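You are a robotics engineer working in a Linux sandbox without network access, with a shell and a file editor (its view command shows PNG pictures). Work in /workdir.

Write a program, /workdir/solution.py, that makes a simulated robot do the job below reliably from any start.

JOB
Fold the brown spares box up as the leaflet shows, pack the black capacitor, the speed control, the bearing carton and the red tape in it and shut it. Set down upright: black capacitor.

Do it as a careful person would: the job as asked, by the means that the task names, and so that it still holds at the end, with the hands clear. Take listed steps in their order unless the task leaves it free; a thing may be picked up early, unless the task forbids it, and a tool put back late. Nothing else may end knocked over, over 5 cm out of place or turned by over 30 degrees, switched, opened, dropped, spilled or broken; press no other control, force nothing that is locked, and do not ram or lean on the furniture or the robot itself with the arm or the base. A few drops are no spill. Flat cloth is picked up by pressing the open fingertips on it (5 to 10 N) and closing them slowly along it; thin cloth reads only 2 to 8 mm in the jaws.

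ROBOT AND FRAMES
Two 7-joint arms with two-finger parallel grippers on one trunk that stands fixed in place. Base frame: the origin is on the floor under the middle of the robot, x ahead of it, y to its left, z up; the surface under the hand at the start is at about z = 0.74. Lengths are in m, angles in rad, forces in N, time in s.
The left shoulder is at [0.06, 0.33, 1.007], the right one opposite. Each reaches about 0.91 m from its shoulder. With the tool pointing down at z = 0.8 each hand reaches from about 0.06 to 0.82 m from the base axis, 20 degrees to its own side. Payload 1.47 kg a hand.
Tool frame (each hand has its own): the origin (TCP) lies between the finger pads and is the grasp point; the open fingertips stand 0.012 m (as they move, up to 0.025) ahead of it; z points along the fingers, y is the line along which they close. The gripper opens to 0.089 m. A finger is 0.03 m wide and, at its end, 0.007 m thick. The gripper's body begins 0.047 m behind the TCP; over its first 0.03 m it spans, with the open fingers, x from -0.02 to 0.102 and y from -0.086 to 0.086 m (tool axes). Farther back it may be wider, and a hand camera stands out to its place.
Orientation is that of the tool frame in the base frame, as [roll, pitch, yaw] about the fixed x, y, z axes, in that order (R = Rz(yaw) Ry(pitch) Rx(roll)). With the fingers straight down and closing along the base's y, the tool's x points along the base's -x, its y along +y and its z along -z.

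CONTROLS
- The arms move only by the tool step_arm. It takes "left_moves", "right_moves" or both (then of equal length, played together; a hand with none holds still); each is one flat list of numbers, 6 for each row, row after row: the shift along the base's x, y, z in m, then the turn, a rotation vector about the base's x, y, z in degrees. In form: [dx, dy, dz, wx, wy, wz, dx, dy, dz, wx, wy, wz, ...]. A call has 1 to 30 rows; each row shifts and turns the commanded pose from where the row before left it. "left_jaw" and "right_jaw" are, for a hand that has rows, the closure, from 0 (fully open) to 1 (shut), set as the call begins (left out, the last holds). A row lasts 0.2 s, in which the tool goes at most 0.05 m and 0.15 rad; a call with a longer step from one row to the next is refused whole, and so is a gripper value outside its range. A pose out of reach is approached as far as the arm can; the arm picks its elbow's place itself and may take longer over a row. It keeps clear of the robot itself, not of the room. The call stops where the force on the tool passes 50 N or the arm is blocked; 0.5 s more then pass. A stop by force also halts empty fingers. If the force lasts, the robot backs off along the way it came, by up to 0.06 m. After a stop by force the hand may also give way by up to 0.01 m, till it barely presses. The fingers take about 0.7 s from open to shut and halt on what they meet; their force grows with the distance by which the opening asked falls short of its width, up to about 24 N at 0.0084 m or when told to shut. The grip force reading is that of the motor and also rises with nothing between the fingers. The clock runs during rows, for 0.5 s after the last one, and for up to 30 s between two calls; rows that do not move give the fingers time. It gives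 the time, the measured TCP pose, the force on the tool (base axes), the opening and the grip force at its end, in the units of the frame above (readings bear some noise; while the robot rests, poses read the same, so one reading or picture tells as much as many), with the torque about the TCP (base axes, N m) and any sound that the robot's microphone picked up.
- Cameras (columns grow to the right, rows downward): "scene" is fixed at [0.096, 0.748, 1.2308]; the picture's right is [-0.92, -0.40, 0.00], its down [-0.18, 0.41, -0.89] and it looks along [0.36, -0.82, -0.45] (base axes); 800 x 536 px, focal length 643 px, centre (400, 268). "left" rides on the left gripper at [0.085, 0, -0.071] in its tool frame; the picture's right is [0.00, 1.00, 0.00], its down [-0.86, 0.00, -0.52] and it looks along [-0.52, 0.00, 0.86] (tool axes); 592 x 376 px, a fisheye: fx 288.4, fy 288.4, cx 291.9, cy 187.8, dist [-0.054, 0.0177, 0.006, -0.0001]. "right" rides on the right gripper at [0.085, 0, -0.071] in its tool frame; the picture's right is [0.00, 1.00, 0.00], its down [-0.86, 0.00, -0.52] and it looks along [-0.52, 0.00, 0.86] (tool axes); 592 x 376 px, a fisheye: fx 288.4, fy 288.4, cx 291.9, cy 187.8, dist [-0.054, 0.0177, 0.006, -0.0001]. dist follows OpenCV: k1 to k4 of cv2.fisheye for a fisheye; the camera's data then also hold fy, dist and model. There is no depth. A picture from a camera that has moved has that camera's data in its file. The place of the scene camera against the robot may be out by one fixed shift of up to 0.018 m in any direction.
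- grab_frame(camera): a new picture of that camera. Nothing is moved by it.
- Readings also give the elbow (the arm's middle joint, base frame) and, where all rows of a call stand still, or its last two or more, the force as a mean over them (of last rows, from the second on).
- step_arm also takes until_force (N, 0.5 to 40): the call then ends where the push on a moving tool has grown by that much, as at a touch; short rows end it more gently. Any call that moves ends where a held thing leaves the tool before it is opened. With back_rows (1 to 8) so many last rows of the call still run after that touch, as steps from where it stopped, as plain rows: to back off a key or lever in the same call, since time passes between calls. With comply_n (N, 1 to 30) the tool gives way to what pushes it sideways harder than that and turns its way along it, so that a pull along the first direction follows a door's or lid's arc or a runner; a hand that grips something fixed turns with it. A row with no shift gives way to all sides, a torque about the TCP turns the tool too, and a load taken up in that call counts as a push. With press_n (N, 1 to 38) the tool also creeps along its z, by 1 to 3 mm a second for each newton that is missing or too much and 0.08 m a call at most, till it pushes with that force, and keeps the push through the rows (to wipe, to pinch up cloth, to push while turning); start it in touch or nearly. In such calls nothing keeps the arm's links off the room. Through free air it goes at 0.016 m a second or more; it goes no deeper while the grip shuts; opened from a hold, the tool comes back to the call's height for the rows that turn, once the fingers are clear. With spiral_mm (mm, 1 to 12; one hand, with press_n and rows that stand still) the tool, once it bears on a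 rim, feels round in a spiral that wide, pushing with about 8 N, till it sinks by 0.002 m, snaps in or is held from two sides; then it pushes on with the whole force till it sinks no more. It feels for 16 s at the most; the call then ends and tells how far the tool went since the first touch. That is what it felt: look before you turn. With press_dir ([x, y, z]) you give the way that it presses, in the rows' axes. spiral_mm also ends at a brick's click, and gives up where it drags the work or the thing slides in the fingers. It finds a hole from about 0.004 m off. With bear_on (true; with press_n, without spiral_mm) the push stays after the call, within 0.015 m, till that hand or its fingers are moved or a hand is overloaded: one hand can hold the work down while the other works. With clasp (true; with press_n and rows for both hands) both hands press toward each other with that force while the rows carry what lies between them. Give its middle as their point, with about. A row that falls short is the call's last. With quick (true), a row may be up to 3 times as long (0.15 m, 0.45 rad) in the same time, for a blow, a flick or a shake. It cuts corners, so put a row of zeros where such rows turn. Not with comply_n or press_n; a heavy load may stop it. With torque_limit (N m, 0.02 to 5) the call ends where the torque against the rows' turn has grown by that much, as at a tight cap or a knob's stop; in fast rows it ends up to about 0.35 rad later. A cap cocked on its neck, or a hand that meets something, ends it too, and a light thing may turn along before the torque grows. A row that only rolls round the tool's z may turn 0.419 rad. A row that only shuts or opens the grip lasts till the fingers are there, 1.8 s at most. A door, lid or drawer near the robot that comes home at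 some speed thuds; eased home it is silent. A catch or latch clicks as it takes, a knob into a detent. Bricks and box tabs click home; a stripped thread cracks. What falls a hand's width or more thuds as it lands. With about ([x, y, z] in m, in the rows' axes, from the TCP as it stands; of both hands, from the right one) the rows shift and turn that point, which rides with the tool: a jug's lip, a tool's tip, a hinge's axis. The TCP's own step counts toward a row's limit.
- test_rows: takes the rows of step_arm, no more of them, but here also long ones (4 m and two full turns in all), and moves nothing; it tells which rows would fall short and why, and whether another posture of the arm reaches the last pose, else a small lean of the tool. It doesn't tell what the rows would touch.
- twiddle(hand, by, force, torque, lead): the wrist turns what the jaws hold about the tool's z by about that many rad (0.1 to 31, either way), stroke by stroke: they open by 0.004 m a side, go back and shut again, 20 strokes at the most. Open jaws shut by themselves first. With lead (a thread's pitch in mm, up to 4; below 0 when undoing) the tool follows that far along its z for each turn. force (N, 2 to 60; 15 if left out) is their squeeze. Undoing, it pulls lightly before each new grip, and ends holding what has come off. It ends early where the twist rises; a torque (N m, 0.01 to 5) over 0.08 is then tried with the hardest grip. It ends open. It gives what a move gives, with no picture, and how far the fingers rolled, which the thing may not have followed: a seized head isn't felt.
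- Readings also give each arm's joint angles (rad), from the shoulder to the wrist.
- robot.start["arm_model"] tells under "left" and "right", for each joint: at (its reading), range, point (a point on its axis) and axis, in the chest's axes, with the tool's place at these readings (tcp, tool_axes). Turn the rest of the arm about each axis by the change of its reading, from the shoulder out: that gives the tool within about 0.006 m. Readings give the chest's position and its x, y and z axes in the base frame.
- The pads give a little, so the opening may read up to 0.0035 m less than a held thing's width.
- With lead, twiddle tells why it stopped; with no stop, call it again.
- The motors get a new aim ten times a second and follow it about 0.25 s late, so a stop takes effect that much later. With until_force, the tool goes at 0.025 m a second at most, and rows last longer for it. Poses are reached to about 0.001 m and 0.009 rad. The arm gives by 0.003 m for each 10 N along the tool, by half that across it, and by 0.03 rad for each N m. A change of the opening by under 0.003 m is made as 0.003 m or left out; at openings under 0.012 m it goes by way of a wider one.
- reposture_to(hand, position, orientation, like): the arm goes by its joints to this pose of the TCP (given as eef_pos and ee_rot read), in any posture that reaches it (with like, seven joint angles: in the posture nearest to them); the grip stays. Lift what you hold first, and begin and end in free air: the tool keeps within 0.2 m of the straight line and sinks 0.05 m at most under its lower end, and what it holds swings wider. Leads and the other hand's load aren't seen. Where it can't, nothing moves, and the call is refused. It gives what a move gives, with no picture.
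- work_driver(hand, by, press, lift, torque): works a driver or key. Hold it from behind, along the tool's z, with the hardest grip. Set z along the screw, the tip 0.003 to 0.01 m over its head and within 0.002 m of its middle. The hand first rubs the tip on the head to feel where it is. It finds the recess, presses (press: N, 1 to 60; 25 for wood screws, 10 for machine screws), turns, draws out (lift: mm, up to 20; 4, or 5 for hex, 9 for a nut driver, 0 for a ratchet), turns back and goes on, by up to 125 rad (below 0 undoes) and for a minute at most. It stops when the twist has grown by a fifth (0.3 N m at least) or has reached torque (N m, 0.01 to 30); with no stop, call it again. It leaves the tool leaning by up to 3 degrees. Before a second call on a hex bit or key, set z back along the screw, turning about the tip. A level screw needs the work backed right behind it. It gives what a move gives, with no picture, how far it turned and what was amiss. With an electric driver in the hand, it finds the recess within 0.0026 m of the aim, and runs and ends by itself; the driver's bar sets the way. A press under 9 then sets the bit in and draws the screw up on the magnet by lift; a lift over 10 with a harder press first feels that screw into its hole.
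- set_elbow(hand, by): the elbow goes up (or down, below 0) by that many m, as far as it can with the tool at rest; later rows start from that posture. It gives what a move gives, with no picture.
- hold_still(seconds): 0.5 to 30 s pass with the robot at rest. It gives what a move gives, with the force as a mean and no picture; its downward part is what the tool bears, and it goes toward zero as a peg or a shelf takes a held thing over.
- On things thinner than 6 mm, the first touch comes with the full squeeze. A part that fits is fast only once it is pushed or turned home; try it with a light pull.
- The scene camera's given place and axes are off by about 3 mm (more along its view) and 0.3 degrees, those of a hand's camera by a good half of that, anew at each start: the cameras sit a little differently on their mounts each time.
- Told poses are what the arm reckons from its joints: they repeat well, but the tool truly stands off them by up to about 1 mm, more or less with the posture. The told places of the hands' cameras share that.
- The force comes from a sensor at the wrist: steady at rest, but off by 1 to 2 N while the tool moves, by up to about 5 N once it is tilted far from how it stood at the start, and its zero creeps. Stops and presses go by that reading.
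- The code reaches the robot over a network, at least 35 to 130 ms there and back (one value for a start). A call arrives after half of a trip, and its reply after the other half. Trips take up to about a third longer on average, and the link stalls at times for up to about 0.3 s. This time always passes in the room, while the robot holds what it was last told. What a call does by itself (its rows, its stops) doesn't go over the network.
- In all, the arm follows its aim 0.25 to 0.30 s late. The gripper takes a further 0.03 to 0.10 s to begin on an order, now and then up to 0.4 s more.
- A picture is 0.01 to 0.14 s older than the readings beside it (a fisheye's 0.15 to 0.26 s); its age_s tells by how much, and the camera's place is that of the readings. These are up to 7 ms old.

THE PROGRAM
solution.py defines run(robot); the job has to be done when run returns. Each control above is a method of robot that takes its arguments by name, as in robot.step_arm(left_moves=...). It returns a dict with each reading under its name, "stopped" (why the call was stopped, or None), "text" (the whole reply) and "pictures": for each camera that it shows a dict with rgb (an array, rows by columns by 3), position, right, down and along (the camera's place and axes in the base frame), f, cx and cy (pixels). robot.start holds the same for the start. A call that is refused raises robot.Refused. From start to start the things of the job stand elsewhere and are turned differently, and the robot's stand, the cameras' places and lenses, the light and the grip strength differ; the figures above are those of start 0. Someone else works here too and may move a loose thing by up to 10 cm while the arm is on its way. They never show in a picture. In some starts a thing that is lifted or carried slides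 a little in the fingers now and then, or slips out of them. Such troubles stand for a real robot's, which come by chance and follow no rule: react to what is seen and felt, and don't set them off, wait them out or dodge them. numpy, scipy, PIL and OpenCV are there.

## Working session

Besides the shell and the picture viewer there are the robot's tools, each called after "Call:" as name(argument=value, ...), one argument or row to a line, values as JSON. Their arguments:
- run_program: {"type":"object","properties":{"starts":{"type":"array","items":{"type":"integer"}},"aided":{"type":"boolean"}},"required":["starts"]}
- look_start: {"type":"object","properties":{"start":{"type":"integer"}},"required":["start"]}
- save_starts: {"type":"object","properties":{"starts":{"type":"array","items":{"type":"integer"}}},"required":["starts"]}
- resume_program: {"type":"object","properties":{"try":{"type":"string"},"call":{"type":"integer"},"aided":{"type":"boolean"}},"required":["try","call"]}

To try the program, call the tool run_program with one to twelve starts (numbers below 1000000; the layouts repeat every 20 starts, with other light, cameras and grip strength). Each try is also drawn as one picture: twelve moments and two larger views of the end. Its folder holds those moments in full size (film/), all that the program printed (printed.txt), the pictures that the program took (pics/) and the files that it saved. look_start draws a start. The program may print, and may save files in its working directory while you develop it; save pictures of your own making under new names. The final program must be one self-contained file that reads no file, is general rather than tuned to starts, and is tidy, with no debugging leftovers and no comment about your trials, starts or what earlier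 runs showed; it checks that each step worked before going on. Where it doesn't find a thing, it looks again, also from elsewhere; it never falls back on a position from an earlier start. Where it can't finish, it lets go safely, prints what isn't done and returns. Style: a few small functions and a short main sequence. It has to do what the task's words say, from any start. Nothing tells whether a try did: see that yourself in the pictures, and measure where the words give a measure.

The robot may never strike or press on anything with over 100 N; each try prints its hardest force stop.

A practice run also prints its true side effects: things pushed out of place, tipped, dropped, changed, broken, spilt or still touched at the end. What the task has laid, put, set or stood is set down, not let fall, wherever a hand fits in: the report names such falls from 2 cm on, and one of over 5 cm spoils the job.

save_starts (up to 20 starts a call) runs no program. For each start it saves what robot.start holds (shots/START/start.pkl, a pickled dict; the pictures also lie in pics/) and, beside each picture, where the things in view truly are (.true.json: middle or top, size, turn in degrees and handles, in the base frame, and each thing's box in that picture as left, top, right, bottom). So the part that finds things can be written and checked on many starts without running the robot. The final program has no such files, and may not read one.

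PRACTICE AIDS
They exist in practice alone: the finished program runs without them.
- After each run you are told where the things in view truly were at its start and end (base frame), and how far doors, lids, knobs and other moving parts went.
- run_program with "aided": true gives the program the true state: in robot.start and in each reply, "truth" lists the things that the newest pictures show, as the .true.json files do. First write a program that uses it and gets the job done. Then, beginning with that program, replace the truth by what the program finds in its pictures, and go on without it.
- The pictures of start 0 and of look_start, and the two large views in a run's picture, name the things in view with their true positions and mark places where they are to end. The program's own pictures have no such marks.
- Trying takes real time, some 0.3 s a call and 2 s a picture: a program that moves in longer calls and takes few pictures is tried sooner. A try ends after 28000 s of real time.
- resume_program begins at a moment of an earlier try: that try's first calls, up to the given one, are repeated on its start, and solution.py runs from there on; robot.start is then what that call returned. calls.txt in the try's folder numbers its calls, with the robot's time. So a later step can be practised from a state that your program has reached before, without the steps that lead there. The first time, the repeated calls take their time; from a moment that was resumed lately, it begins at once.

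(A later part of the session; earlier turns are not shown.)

Call:
run_program(
  starts=[2003,2105,2208,2309,2413,2515],
)

```text
start 2003: the program ran to its end; ended at 1129 s after 607 calls; force stops 0; side effects: none; picture: runs/072_start2003/film.png
truly, at the start (base frame, m): brown spares box middle [0.589, 0.152, 0.741], turned 166.0 degrees; black capacitor middle [0.624, -0.295, 0.768], turned -155.0 degrees; brown spares box inside top [0.589, 0.15, 0.743], turned 166.0 degrees; speed control middle [0.58, -0.423, 0.77], turned -166.0 degrees; bearing carton middle [0.659, -0.394, 0.764], turned -152.0 degrees; red tape middle [0.546, -0.326, 0.761], turned -160.0 degrees; spares board middle [0.603, -0.361, 0.746], turned -160.0 degrees; brown spares box right back ear middle [0.446, 0.079, 0.741], turned to 0.0 degrees (shut 90.0, open 0.0); brown spares box right side middle [0.472, 0.181, 0.741], turned to 0.0 degrees (shut 90.0, open 0.0); brown spares box back wall middle [0.563, 0.049, 0.741], turned to -0.0 degrees (shut 90.0, open 0.0); brown spares box right lid wing middle [0.43, -0.024, 0.741], turned to 0.0 degrees (shut 90.0, open 0.0); brown spares box lid middle [0.538, -0.048, 0.741], turned to 0.0 degrees (shut 90.0, open 0.0); brown spares box right front ear middle [0.499, 0.285, 0.741], turned to -0.0 degrees (shut 90.0, open 0.0); brown spares box lid flap middle [0.515, -0.141, 0.741], turned to 0.0 degrees (shut 90.0, open 0.0); brown spares box front wall middle [0.615, 0.254, 0.741], turned to -0.0 degrees (shut 90.0, open 0.0); brown spares box left back ear middle [0.68, 0.02, 0.741], turned to 0.0 degrees (shut 90.0, open 0.0)
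truly, at the end (base frame, m): brown spares box middle [0.492, 0.153, 0.741], turned -169.0 degrees; brown spares box inside top [0.492, 0.152, 0.743], turned -169.0 degrees; brown spares box wall top middle [0.477, 0.23, 0.79], turned to 87.5 degrees (shut 90.0, open 0.0); brown spares box front wall middle [0.476, 0.234, 0.766], turned to 89.4 degrees (shut 90.0, open 0.0); brown spares box inner wall middle [0.478, 0.227, 0.766], turned to 91.7 degrees (shut 90.0, open 0.0); brown spares box lid flap middle [0.479, 0.221, 0.763], turned to 94.3 degrees (shut 90.0, open 0.0); brown spares box back wall middle [0.508, 0.074, 0.766], turned to 90.6 degrees (shut 90.0, open 0.0); brown spares box lid middle [0.493, 0.149, 0.786], turned to 91.9 degrees (shut 90.0, open 0.0); brown spares box left lid wing middle [0.583, 0.169, 0.768], turned to 87.8 degrees (shut 90.0, open 0.0); brown spares box left side middle [0.587, 0.172, 0.766], turned to 89.8 degrees (shut 90.0, open 0.0); brown spares box right lid wing middle [0.402, 0.133, 0.768], turned to 87.8 degrees (shut 90.0, open 0.0); brown spares box right side middle [0.397, 0.135, 0.766], turned to 89.6 degrees (shut 90.0, open 0.0); box leaflet middle [0.877, 0.027, 0.873], turned -99.0 degrees; spares board middle [0.603, -0.361, 0.746], turned -160.0 degrees
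truly, parts that move: brown spares box right back ear turns from 90 (shut) to 0 (open) degrees: 0 at the start, -6.4 to 172 on the way, 93.1 at the end; brown spares box right side turns from 90 (shut) to 0 (open) degrees: 0 at the start, 0 to 137.6 on the way, 89.6 at the end; brown spares box back wall turns from 90 (shut) to 0 (open) degrees: -0 at the start, -0.2 to 90.7 on the way, 90.6 at the end; brown spares box right lid wing turns from 90 (shut) to 0 (open) degrees: 0 at the start, 0 to 94 on the way, 87.8 at the end; brown spares box lid turns from 90 (shut) to 0 (open) degrees: 0 at the start, -1.2 to 91.9 on the way, 91.9 at the end; brown spares box right front ear turns from 90 (shut) to 0 (open) degrees: -0 at the start, -6.4 to 172 on the way, 89.6 at the end; brown spares box lid flap turns from 90 (shut) to 0 (open) degrees: 0 at the start, 0 to 172 on the way, 94.3 at the end; brown spares box front wall turns from 90 (shut) to 0 (open) degrees: -0 at the start, -0 to 90.5 on the way, 89.4 at the end
pack: the red tape is no longer where it was

start 2105: the program ran to its end; ended at 941 s after 487 calls; force stops 0; side effects: none; picture: runs/072_start2105/film.png
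truly, at the start (base frame, m): brown spares box middle [0.473, 0.209, 0.741], turned 164.0 degrees; black capacitor middle [0.57, -0.35, 0.768], turned -30.0 degrees; brown spares box inside top [0.473, 0.207, 0.743], turned 164.0 degrees; speed control middle [0.699, -0.313, 0.77], turned -41.0 degrees; bearing carton middle [0.631, -0.264, 0.764], turned -27.0 degrees; red tape middle [0.64, -0.396, 0.761], turned -35.0 degrees; brown spares box back wall middle [0.444, 0.107, 0.741], turned to -0.0 degrees (shut 90.0, open 0.0); brown spares box left back ear middle [0.56, 0.075, 0.741], turned to 0.0 degrees (shut 90.0, open 0.0); brown spares box left side middle [0.589, 0.176, 0.741], turned to 0.0 degrees (shut 90.0, open 0.0); brown spares box lid middle [0.416, 0.011, 0.741], turned to -0.0 degrees (shut 90.0, open 0.0); brown spares box left lid wing middle [0.522, -0.023, 0.741], turned to 0.0 degrees (shut 90.0, open 0.0); brown spares box right back ear middle [0.328, 0.141, 0.741], turned to 0.0 degrees (shut 90.0, open 0.0); brown spares box lid flap middle [0.39, -0.081, 0.741], turned to 0.0 degrees (shut 90.0, open 0.0); brown spares box right side middle [0.357, 0.242, 0.741], turned to -0.0 degrees (shut 90.0, open 0.0); brown spares box right lid wing middle [0.309, 0.038, 0.741], turned to 0.0 degrees (shut 90.0, open 0.0); brown spares box front wall middle [0.503, 0.311, 0.741], turned to -0.0 degrees (shut 90.0, open 0.0)
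truly, at the end (base frame, m): brown spares box middle [0.461, 0.154, 0.741], turned -166.0 degrees; brown spares box inside top [0.461, 0.152, 0.743], turned -166.0 degrees; brown spares box wall top middle [0.441, 0.23, 0.79], turned to 83.9 degrees (shut 90.0, open 0.0); brown spares box front wall middle [0.441, 0.233, 0.766], turned to 89.4 degrees (shut 90.0, open 0.0); brown spares box inner wall middle [0.442, 0.226, 0.767], turned to 95.2 degrees (shut 90.0, open 0.0); brown spares box lid flap middle [0.444, 0.221, 0.763], turned to 94.3 degrees (shut 90.0, open 0.0); brown spares box back wall middle [0.481, 0.075, 0.766], turned to 90.6 degrees (shut 90.0, open 0.0); brown spares box lid middle [0.462, 0.149, 0.786], turned to 91.9 degrees (shut 90.0, open 0.0); brown spares box left lid wing middle [0.551, 0.174, 0.768], turned to 87.8 degrees (shut 90.0, open 0.0); brown spares box left side middle [0.554, 0.177, 0.766], turned to 89.7 degrees (shut 90.0, open 0.0); brown spares box right lid wing middle [0.371, 0.129, 0.768], turned to 87.8 degrees (shut 90.0, open 0.0); brown spares box right side middle [0.367, 0.13, 0.766], turned to 89.6 degrees (shut 90.0, open 0.0); box leaflet middle [0.809, 0.137, 0.873], turned -99.0 degrees; spares board middle [0.636, -0.329, 0.746], turned -35.0 degrees
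truly, parts that move: brown spares box back wall turns from 90 (shut) to 0 (open) degrees: -0 at the start, -0.4 to 90.7 on the way, 90.6 at the end; brown spares box left back ear turns from 90 (shut) to 0 (open) degrees: 0 at the start, -10.9 to 172 on the way, 95.2 at the end; brown spares box left side turns from 90 (shut) to 0 (open) degrees: 0 at the start, -0.1 to 139.8 on the way, 89.7 at the end; brown spares box lid turns from 90 (shut) to 0 (open) degrees: -0 at the start, -1 to 91.9 on the way, 91.9 at the end; brown spares box left lid wing turns from 90 (shut) to 0 (open) degrees: 0 at the start, 0 to 98.8 on the way, 87.8 at the end; brown spares box right back ear turns from 90 (shut) to 0 (open) degrees: 0 at the start, -8.4 to 172 on the way, 93.1 at the end; brown spares box lid flap turns from 90 (shut) to 0 (open) degrees: 0 at the start, -0.2 to 172 on the way, 94.3 at the end; brown spares box right side turns from 90 (shut) to 0 (open) degrees: -0 at the start, -0 to 138.6 on the way, 89.6 at the end

start 2208: the program ran to its end; ended at 1174 s after 626 calls; force stops 0; side effects: none; picture: runs/072_start2208/film.png
truly, at the start (base frame, m): brown spares box middle [0.464, 0.246, 0.741], turned 167.0 degrees; black capacitor middle [0.499, -0.335, 0.768], turned 128.0 degrees; brown spares box inside top [0.463, 0.244, 0.743], turned 167.0 degrees; speed control middle [0.365, -0.321, 0.77], turned 117.0 degrees; bearing carton middle [0.411, -0.392, 0.764], turned 131.0 degrees; red tape middle [0.451, -0.266, 0.761], turned 123.0 degrees; brown spares box back wall middle [0.44, 0.143, 0.741], turned to -0.0 degrees (shut 90.0, open 0.0); brown spares box lid middle [0.417, 0.045, 0.741], turned to 0.0 degrees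 (shut 90.0, open 0.0); brown spares box left back ear middle [0.557, 0.116, 0.741], turned to 0.0 degrees (shut 90.0, open 0.0); brown spares box left lid wing middle [0.524, 0.017, 0.741], turned to 0.0 degrees (shut 90.0, open 0.0); brown spares box right back ear middle [0.323, 0.171, 0.741], turned to 0.0 degrees (shut 90.0, open 0.0); brown spares box right lid wing middle [0.309, 0.067, 0.741], turned to 0.0 degrees (shut 90.0, open 0.0); brown spares box lid flap middle [0.395, -0.048, 0.741], turned to 0.0 degrees (shut 90.0, open 0.0); brown spares box left side middle [0.581, 0.219, 0.741], turned to 0.0 degrees (shut 90.0, open 0.0); brown spares box right side middle [0.346, 0.274, 0.741], turned to 0.0 degrees (shut 90.0, open 0.0); spares board middle [0.43, -0.329, 0.746], turned 123.0 degrees
truly, at the end (base frame, m): brown spares box middle [0.46, 0.152, 0.741], turned -169.0 degrees; brown spares box inside top [0.46, 0.15, 0.743], turned -169.0 degrees; brown spares box wall top middle [0.446, 0.229, 0.79], turned to 86.2 degrees (shut 90.0, open 0.0); brown spares box front wall middle [0.445, 0.232, 0.766], turned to 89.4 degrees (shut 90.0, open 0.0); brown spares box inner wall middle [0.446, 0.225, 0.766], turned to 92.9 degrees (shut 90.0, open 0.0); brown spares box lid flap middle [0.447, 0.22, 0.763], turned to 94.4 degrees (shut 90.0, open 0.0); brown spares box back wall middle [0.475, 0.072, 0.766], turned to 90.6 degrees (shut 90.0, open 0.0); brown spares box lid middle [0.461, 0.147, 0.786], turned to 91.9 degrees (shut 90.0, open 0.0); brown spares box left back ear middle [0.543, 0.09, 0.766], turned to 94.4 degrees (shut 90.0, open 0.0); brown spares box left lid wing middle [0.552, 0.167, 0.768], turned to 87.8 degrees (shut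 90.0, open 0.0); brown spares box left side middle [0.555, 0.169, 0.766], turned to 89.6 degrees (shut 90.0, open 0.0); brown spares box right lid wing middle [0.369, 0.133, 0.768], turned to 87.8 degrees (shut 90.0, open 0.0); brown spares box right side middle [0.365, 0.134, 0.766], turned to 89.6 degrees (shut 90.0, open 0.0); box leaflet middle [0.804, 0.066, 0.873], turned -109.0 degrees; spares board middle [0.43, -0.329, 0.746], turned 123.0 degrees
truly, parts that move: brown spares box back wall turns from 90 (shut) to 0 (open) degrees: -0 at the start, -0.2 to 90.6 on the way, 90.6 at the end; brown spares box lid turns from 90 (shut) to 0 (open) degrees: 0 at the start, -1.1 to 91.9 on the way, 91.9 at the end; brown spares box left back ear turns from 90 (shut) to 0 (open) degrees: 0 at the start, -11.2 to 172 on the way, 94.4 at the end; brown spares box left lid wing turns from 90 (shut) to 0 (open) degrees: 0 at the start, -0.1 to 101.1 on the way, 87.8 at the end; brown spares box right back ear turns from 90 (shut) to 0 (open) degrees: 0 at the start, -11.5 to 172 on the way, 92.7 at the end; brown spares box right lid wing turns from 90 (shut) to 0 (open) degrees: 0 at the start, 0 to 96.4 on the way, 87.8 at the end; brown spares box lid flap turns from 90 (shut) to 0 (open) degrees: 0 at the start, 0 to 172 on the way, 94.4 at the end; brown spares box left side turns from 90 (shut) to 0 (open) degrees: 0 at the start, -0.1 to 139.9 on the way, 89.6 at the end
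pack: the speed control is no longer where it was
pack: stopped in row 7 (right hand): the held thing left the tool; the commanded pose is now the measured one
pack: no room for the fingers beside the speed control
pack: no room for the fingers beside the speed control
pack: stopped in row 5 (right hand): the held thing left the tool; the commanded pose is now the measured one

start 2309: the program ran to its end; ended at 966 s after 504 calls; force stops 0; side effects: none; picture: runs/072_start2309/film.png
truly, at the start (base frame, m): brown spares box middle [0.487, 0.237, 0.741], turned -169.0 degrees; black capacitor middle [0.529, -0.232, 0.768], turned 149.0 degrees; brown spares box inside top [0.488, 0.236, 0.743], turned -169.0 degrees; speed control middle [0.4, -0.268, 0.77], turned 138.0 degrees; bearing carton middle [0.468, -0.317, 0.764], turned 152.0 degrees; red tape middle [0.46, -0.185, 0.761], turned 144.0 degrees; spares board middle [0.463, -0.252, 0.746], turned 144.0 degrees; brown spares box right side middle [0.369, 0.213, 0.741], turned to 0.0 degrees (shut 90.0, open 0.0); brown spares box right back ear middle [0.39, 0.11, 0.741], turned to 0.0 degrees (shut 90.0, open 0.0); brown spares box back wall middle [0.508, 0.134, 0.741], turned to -0.0 degrees (shut 90.0, open 0.0); brown spares box lid flap middle [0.547, -0.059, 0.741], turned to 0.0 degrees (shut 90.0, open 0.0); brown spares box right front ear middle [0.348, 0.319, 0.741], turned to -0.0 degrees (shut 90.0, open 0.0); brown spares box front wall middle [0.466, 0.341, 0.741], turned to -0.0 degrees (shut 90.0, open 0.0); brown spares box right lid wing middle [0.42, 0.01, 0.741], turned to 0.0 degrees (shut 90.0, open 0.0); brown spares box lid middle [0.528,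 0.035, 0.741], turned to 0.0 degrees (shut 90.0, open 0.0); brown spares box wall top middle [0.461, 0.368, 0.741], turned to -0.0 degrees (shut 90.0, open 0.0)
truly, at the end (base frame, m): brown spares box middle [0.461, 0.156, 0.741], turned -166.0 degrees; brown spares box inside top [0.461, 0.154, 0.743], turned -166.0 degrees; brown spares box wall top middle [0.441, 0.232, 0.79], turned to 86.4 degrees (shut 90.0, open 0.0); brown spares box front wall middle [0.441, 0.235, 0.766], turned to 89.4 degrees (shut 90.0, open 0.0); brown spares box inner wall middle [0.442, 0.228, 0.766], turned to 92.7 degrees (shut 90.0, open 0.0); brown spares box lid flap middle [0.444, 0.223, 0.763], turned to 94.3 degrees (shut 90.0, open 0.0); brown spares box back wall middle [0.481, 0.077, 0.766], turned to 90.6 degrees (shut 90.0, open 0.0); brown spares box lid middle [0.462, 0.151, 0.786], turned to 92.0 degrees (shut 90.0, open 0.0); brown spares box left lid wing middle [0.551, 0.176, 0.768], turned to 87.8 degrees (shut 90.0, open 0.0); brown spares box left side middle [0.555, 0.18, 0.766], turned to 89.6 degrees (shut 90.0, open 0.0); brown spares box right lid wing middle [0.372, 0.13, 0.768], turned to 87.8 degrees (shut 90.0, open 0.0); brown spares box right side middle [0.367, 0.132, 0.766], turned to 89.6 degrees (shut 90.0, open 0.0); spares board middle [0.463, -0.252, 0.746], turned 144.0 degrees; box leaflet middle [0.838, 0.111, 0.873], turned -103.0 degrees
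truly, parts that move: brown spares box right side turns from 90 (shut) to 0 (open) degrees: 0 at the start, 0 to 138.9 on the way, 89.6 at the end; brown spares box right back ear turns from 90 (shut) to 0 (open) degrees: 0 at the start, -9 to 172 on the way, 92.2 at the end; brown spares box back wall turns from 90 (shut) to 0 (open) degrees: -0 at the start, -0.1 to 90.6 on the way, 90.6 at the end; brown spares box lid flap turns from 90 (shut) to 0 (open) degrees: 0 at the start, -1 to 172 on the way, 94.3 at the end; brown spares box right front ear turns from 90 (shut) to 0 (open) degrees: -0 at the start, -9.1 to 172 on the way, 89.6 at the end; brown spares box front wall turns from 90 (shut) to 0 (open) degrees: -0 at the start, -0 to 90.5 on the way, 89.4 at the end; brown spares box right lid wing turns from 90 (shut) to 0 (open) degrees: 0 at the start, -0.1 to 98.6 on the way, 87.8 at the end; brown spares box lid turns from 90 (shut) to 0 (open) degrees: 0 at the start, -1.6 to 92 on the way, 92 at the end

start 2413: the program ran to its end; ended at 1006 s after 507 calls; force stops 0; side effects: none; picture: runs/072_start2413/film.png
truly, at the start (base frame, m): brown spares box middle [0.539, 0.297, 0.741], turned 173.0 degrees; black capacitor middle [0.599, -0.313, 0.768], turned 26.0 degrees; brown spares box inside top [0.539, 0.295, 0.743], turned 173.0 degrees; speed control middle [0.641, -0.186, 0.77], turned 15.0 degrees; bearing carton middle [0.562, -0.215, 0.764], turned 29.0 degrees; red tape middle [0.677, -0.281, 0.761], turned 21.0 degrees; brown spares box right lid wing middle [0.404, 0.102, 0.741], turned to 0.0 degrees (shut 90.0, open 0.0); brown spares box lid middle [0.514, 0.092, 0.741], turned to 0.0 degrees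 (shut 90.0, open 0.0); brown spares box right back ear middle [0.407, 0.207, 0.741], turned to 0.0 degrees (shut 90.0, open 0.0); brown spares box back wall middle [0.526, 0.192, 0.741], turned to -0.0 degrees (shut 90.0, open 0.0); brown spares box lid flap middle [0.502, -0.003, 0.741], turned to 0.0 degrees (shut 90.0, open 0.0); brown spares box right side middle [0.419, 0.311, 0.741], turned to 0.0 degrees (shut 90.0, open 0.0); brown spares box left lid wing middle [0.623, 0.075, 0.741], turned to 0.0 degrees (shut 90.0, open 0.0); brown spares box left back ear middle [0.646, 0.178, 0.741], turned to 0.0 degrees (shut 90.0, open 0.0); brown spares box left side middle [0.659, 0.282, 0.741], turned to 0.0 degrees (shut 90.0, open 0.0); box leaflet middle [0.79, 0.147, 0.873], turned -97.0 degrees
truly, at the end (base frame, m): brown spares box middle [0.458, 0.154, 0.741], turned -168.0 degrees; brown spares box inside top [0.459, 0.152, 0.743], turned -168.0 degrees; brown spares box wall top middle [0.441, 0.23, 0.79], turned to 84.8 degrees (shut 90.0, open 0.0); brown spares box front wall middle [0.441, 0.234, 0.766], turned to 89.4 degrees (shut 90.0, open 0.0); brown spares box inner wall middle [0.442, 0.227, 0.767], turned to 94.3 degrees (shut 90.0, open 0.0); brown spares box lid flap middle [0.443, 0.221, 0.763], turned to 94.5 degrees (shut 90.0, open 0.0); brown spares box back wall middle [0.476, 0.074, 0.766], turned to 90.6 degrees (shut 90.0, open 0.0); brown spares box lid middle [0.459, 0.149, 0.786], turned to 91.9 degrees (shut 90.0, open 0.0); brown spares box left lid wing middle [0.549, 0.171, 0.768], turned to 87.8 degrees (shut 90.0, open 0.0); brown spares box left side middle [0.553, 0.174, 0.766], turned to 89.7 degrees (shut 90.0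, open 0.0); brown spares box right lid wing middle [0.368, 0.131, 0.768], turned to 87.8 degrees (shut 90.0, open 0.0); brown spares box right side middle [0.364, 0.133, 0.766], turned to 89.6 degrees (shut 90.0, open 0.0); spares board middle [0.619, -0.247, 0.746], turned 21.0 degrees; box leaflet middle [0.79, 0.147, 0.873], turned -97.0 degrees
truly, parts that move: brown spares box right lid wing turns from 90 (shut) to 0 (open) degrees: 0 at the start, 0 to 97.2 on the way, 87.8 at the end; brown spares box lid turns from 90 (shut) to 0 (open) degrees: 0 at the start, -1.6 to 91.9 on the way, 91.9 at the end; brown spares box right back ear turns from 90 (shut) to 0 (open) degrees: 0 at the start, -11.9 to 172 on the way, 93 at the end; brown spares box back wall turns from 90 (shut) to 0 (open) degrees: -0 at the start, -0.5 to 90.7 on the way, 90.6 at the end; brown spares box lid flap turns from 90 (shut) to 0 (open) degrees: 0 at the start, 0 to 172 on the way, 94.5 at the end; brown spares box right side turns from 90 (shut) to 0 (open) degrees: 0 at the start, 0 to 140.2 on the way, 89.6 at the end; brown spares box left lid wing turns from 90 (shut) to 0 (open) degrees: 0 at the start, 0 to 98.3 on the way, 87.8 at the end; brown spares box left back ear turns from 90 (shut) to 0 (open) degrees: 0 at the start, -12.5 to 172 on the way, 94.8 at the end

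start 2515: the program ran to its end; ended at 971 s after 496 calls; force stops 0; side effects: none; picture: runs/072_start2515/film.png
truly, at the start (base frame, m): brown spares box middle [0.467, 0.227, 0.741], turned -16.0 degrees; black capacitor middle [0.458, -0.218, 0.768], turned -157.0 degrees; brown spares box inside top [0.467, 0.229, 0.743], turned -16.0 degrees; speed control middle [0.411, -0.344, 0.77], turned -168.0 degrees; bearing carton middle [0.49, -0.317, 0.764], turned -154.0 degrees; red tape middle [0.379, -0.247, 0.761], turned -162.0 degrees; spares board middle [0.435, -0.283, 0.746], turned -162.0 degrees; brown spares box wall top middle [0.431, 0.099, 0.741], turned to -0.0 degrees (shut 90.0, open 0.0); brown spares box inner wall middle [0.423, 0.073, 0.741], turned to -0.0 degrees (shut 90.0, open 0.0); brown spares box front wall middle [0.438, 0.125, 0.741], turned to -0.0 degrees (shut 90.0, open 0.0); brown spares box left front ear middle [0.321, 0.156, 0.741], turned to -0.0 degrees (shut 90.0, open 0.0); brown spares box left side middle [0.35, 0.26, 0.741], turned to 0.0 degrees (shut 90.0, open 0.0); brown spares box right front ear middle [0.554, 0.091, 0.741], turned to -0.0 degrees (shut 90.0, open 0.0); brown spares box right side middle [0.583, 0.195, 0.741], turned to 0.0 degrees (shut 90.0, open 0.0); brown spares box back wall middle [0.495, 0.329, 0.741], turned to -0.0 degrees (shut 90.0, open 0.0); brown spares box left back ear middle [0.379, 0.361, 0.741], turned to 0.0 degrees (shut 90.0, open 0.0)
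truly, at the end (base frame, m): brown spares box middle [0.457, 0.147, 0.741], turned 15.0 degrees; brown spares box inside top [0.457, 0.148, 0.743], turned 15.0 degrees; brown spares box wall top middle [0.478, 0.071, 0.79], turned to 85.5 degrees (shut 90.0, open 0.0); brown spares box back wall middle [0.436, 0.225, 0.766], turned to 90.5 degrees (shut 90.0, open 0.0); brown spares box lid middle [0.456, 0.151, 0.786], turned to 92.0 degrees (shut 90.0, open 0.0); brown spares box front wall middle [0.479, 0.068, 0.766], turned to 89.4 degrees (shut 90.0, open 0.0); brown spares box inner wall middle [0.477, 0.075, 0.766], turned to 93.6 degrees (shut 90.0, open 0.0); brown spares box right lid wing middle [0.546, 0.173, 0.768], turned to 87.8 degrees (shut 90.0, open 0.0); brown spares box right side middle [0.551, 0.172, 0.766], turned to 89.5 degrees (shut 90.0, open 0.0); brown spares box left side middle [0.364, 0.121, 0.766], turned to 89.5 degrees (shut 90.0, open 0.0); box leaflet middle [0.765, -0.068, 0.873], turned -110.0 degrees; spares board middle [0.435, -0.283, 0.746], turned -162.0 degrees
truly, parts that move: brown spares box wall top turns from 90 (shut) to 0 (open) degrees: -0 at the start, -0 to 98.3 on the way, 85.5 at the end; brown spares box inner wall turns from 90 (shut) to 0 (open) degrees: -0 at the start, -0 to 108.3 on the way, 93.6 at the end; brown spares box front wall turns from 90 (shut) to 0 (open) degrees: -0 at the start, -0 to 90.7 on the way, 89.4 at the end; brown spares box left front ear turns from 90 (shut) to 0 (open) degrees: -0 at the start, -13.5 to 172 on the way, 89.6 at the end; brown spares box left side turns from 90 (shut) to 0 (open) degrees: 0 at the start, 0 to 141 on the way, 89.5 at the end; brown spares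 box right front ear turns from 90 (shut) to 0 (open) degrees: -0 at the start, -11.6 to 172 on the way, 89.6 at the end; brown spares box right side turns from 90 (shut) to 0 (open) degrees: 0 at the start, -0.1 to 140.1 on the way, 89.5 at the end; brown spares box back wall turns from 90 (shut) to 0 (open) degrees: -0 at the start, -0.1 to 90.5 on the way, 90.5 at the end
```

```bash
cd /workdir && cat inside.py && python3 inside.py 072
```

```text
"""inside.py RUN : crop of the tray in the last pictures before the lid is lowered"""
import sys,glob,json,cv2,numpy as np
out=[]
for r in sorted(glob.glob('runs/%s*'%sys.argv[1])):
    row=[]
    for cam in ('left','right'):
        f=sorted(glob.glob(r+'/pics/*_%s.png'%cam))[-3]
        im=cv2.imread(f)[0:260,130:460]; row.append(im)
    im=np.hstack(row); cv2.putText(im,r.split('start')[1],(5,20),0,.7,(0,255,0),2); out.append(im)
if len(out)%2: out.append(out[-1]*0)
cv2.imwrite('v/inside_%s.png'%sys.argv[1],np.vstack([np.hstack(out[i:i+2]) for i in range(0,len(out),2)]))
```

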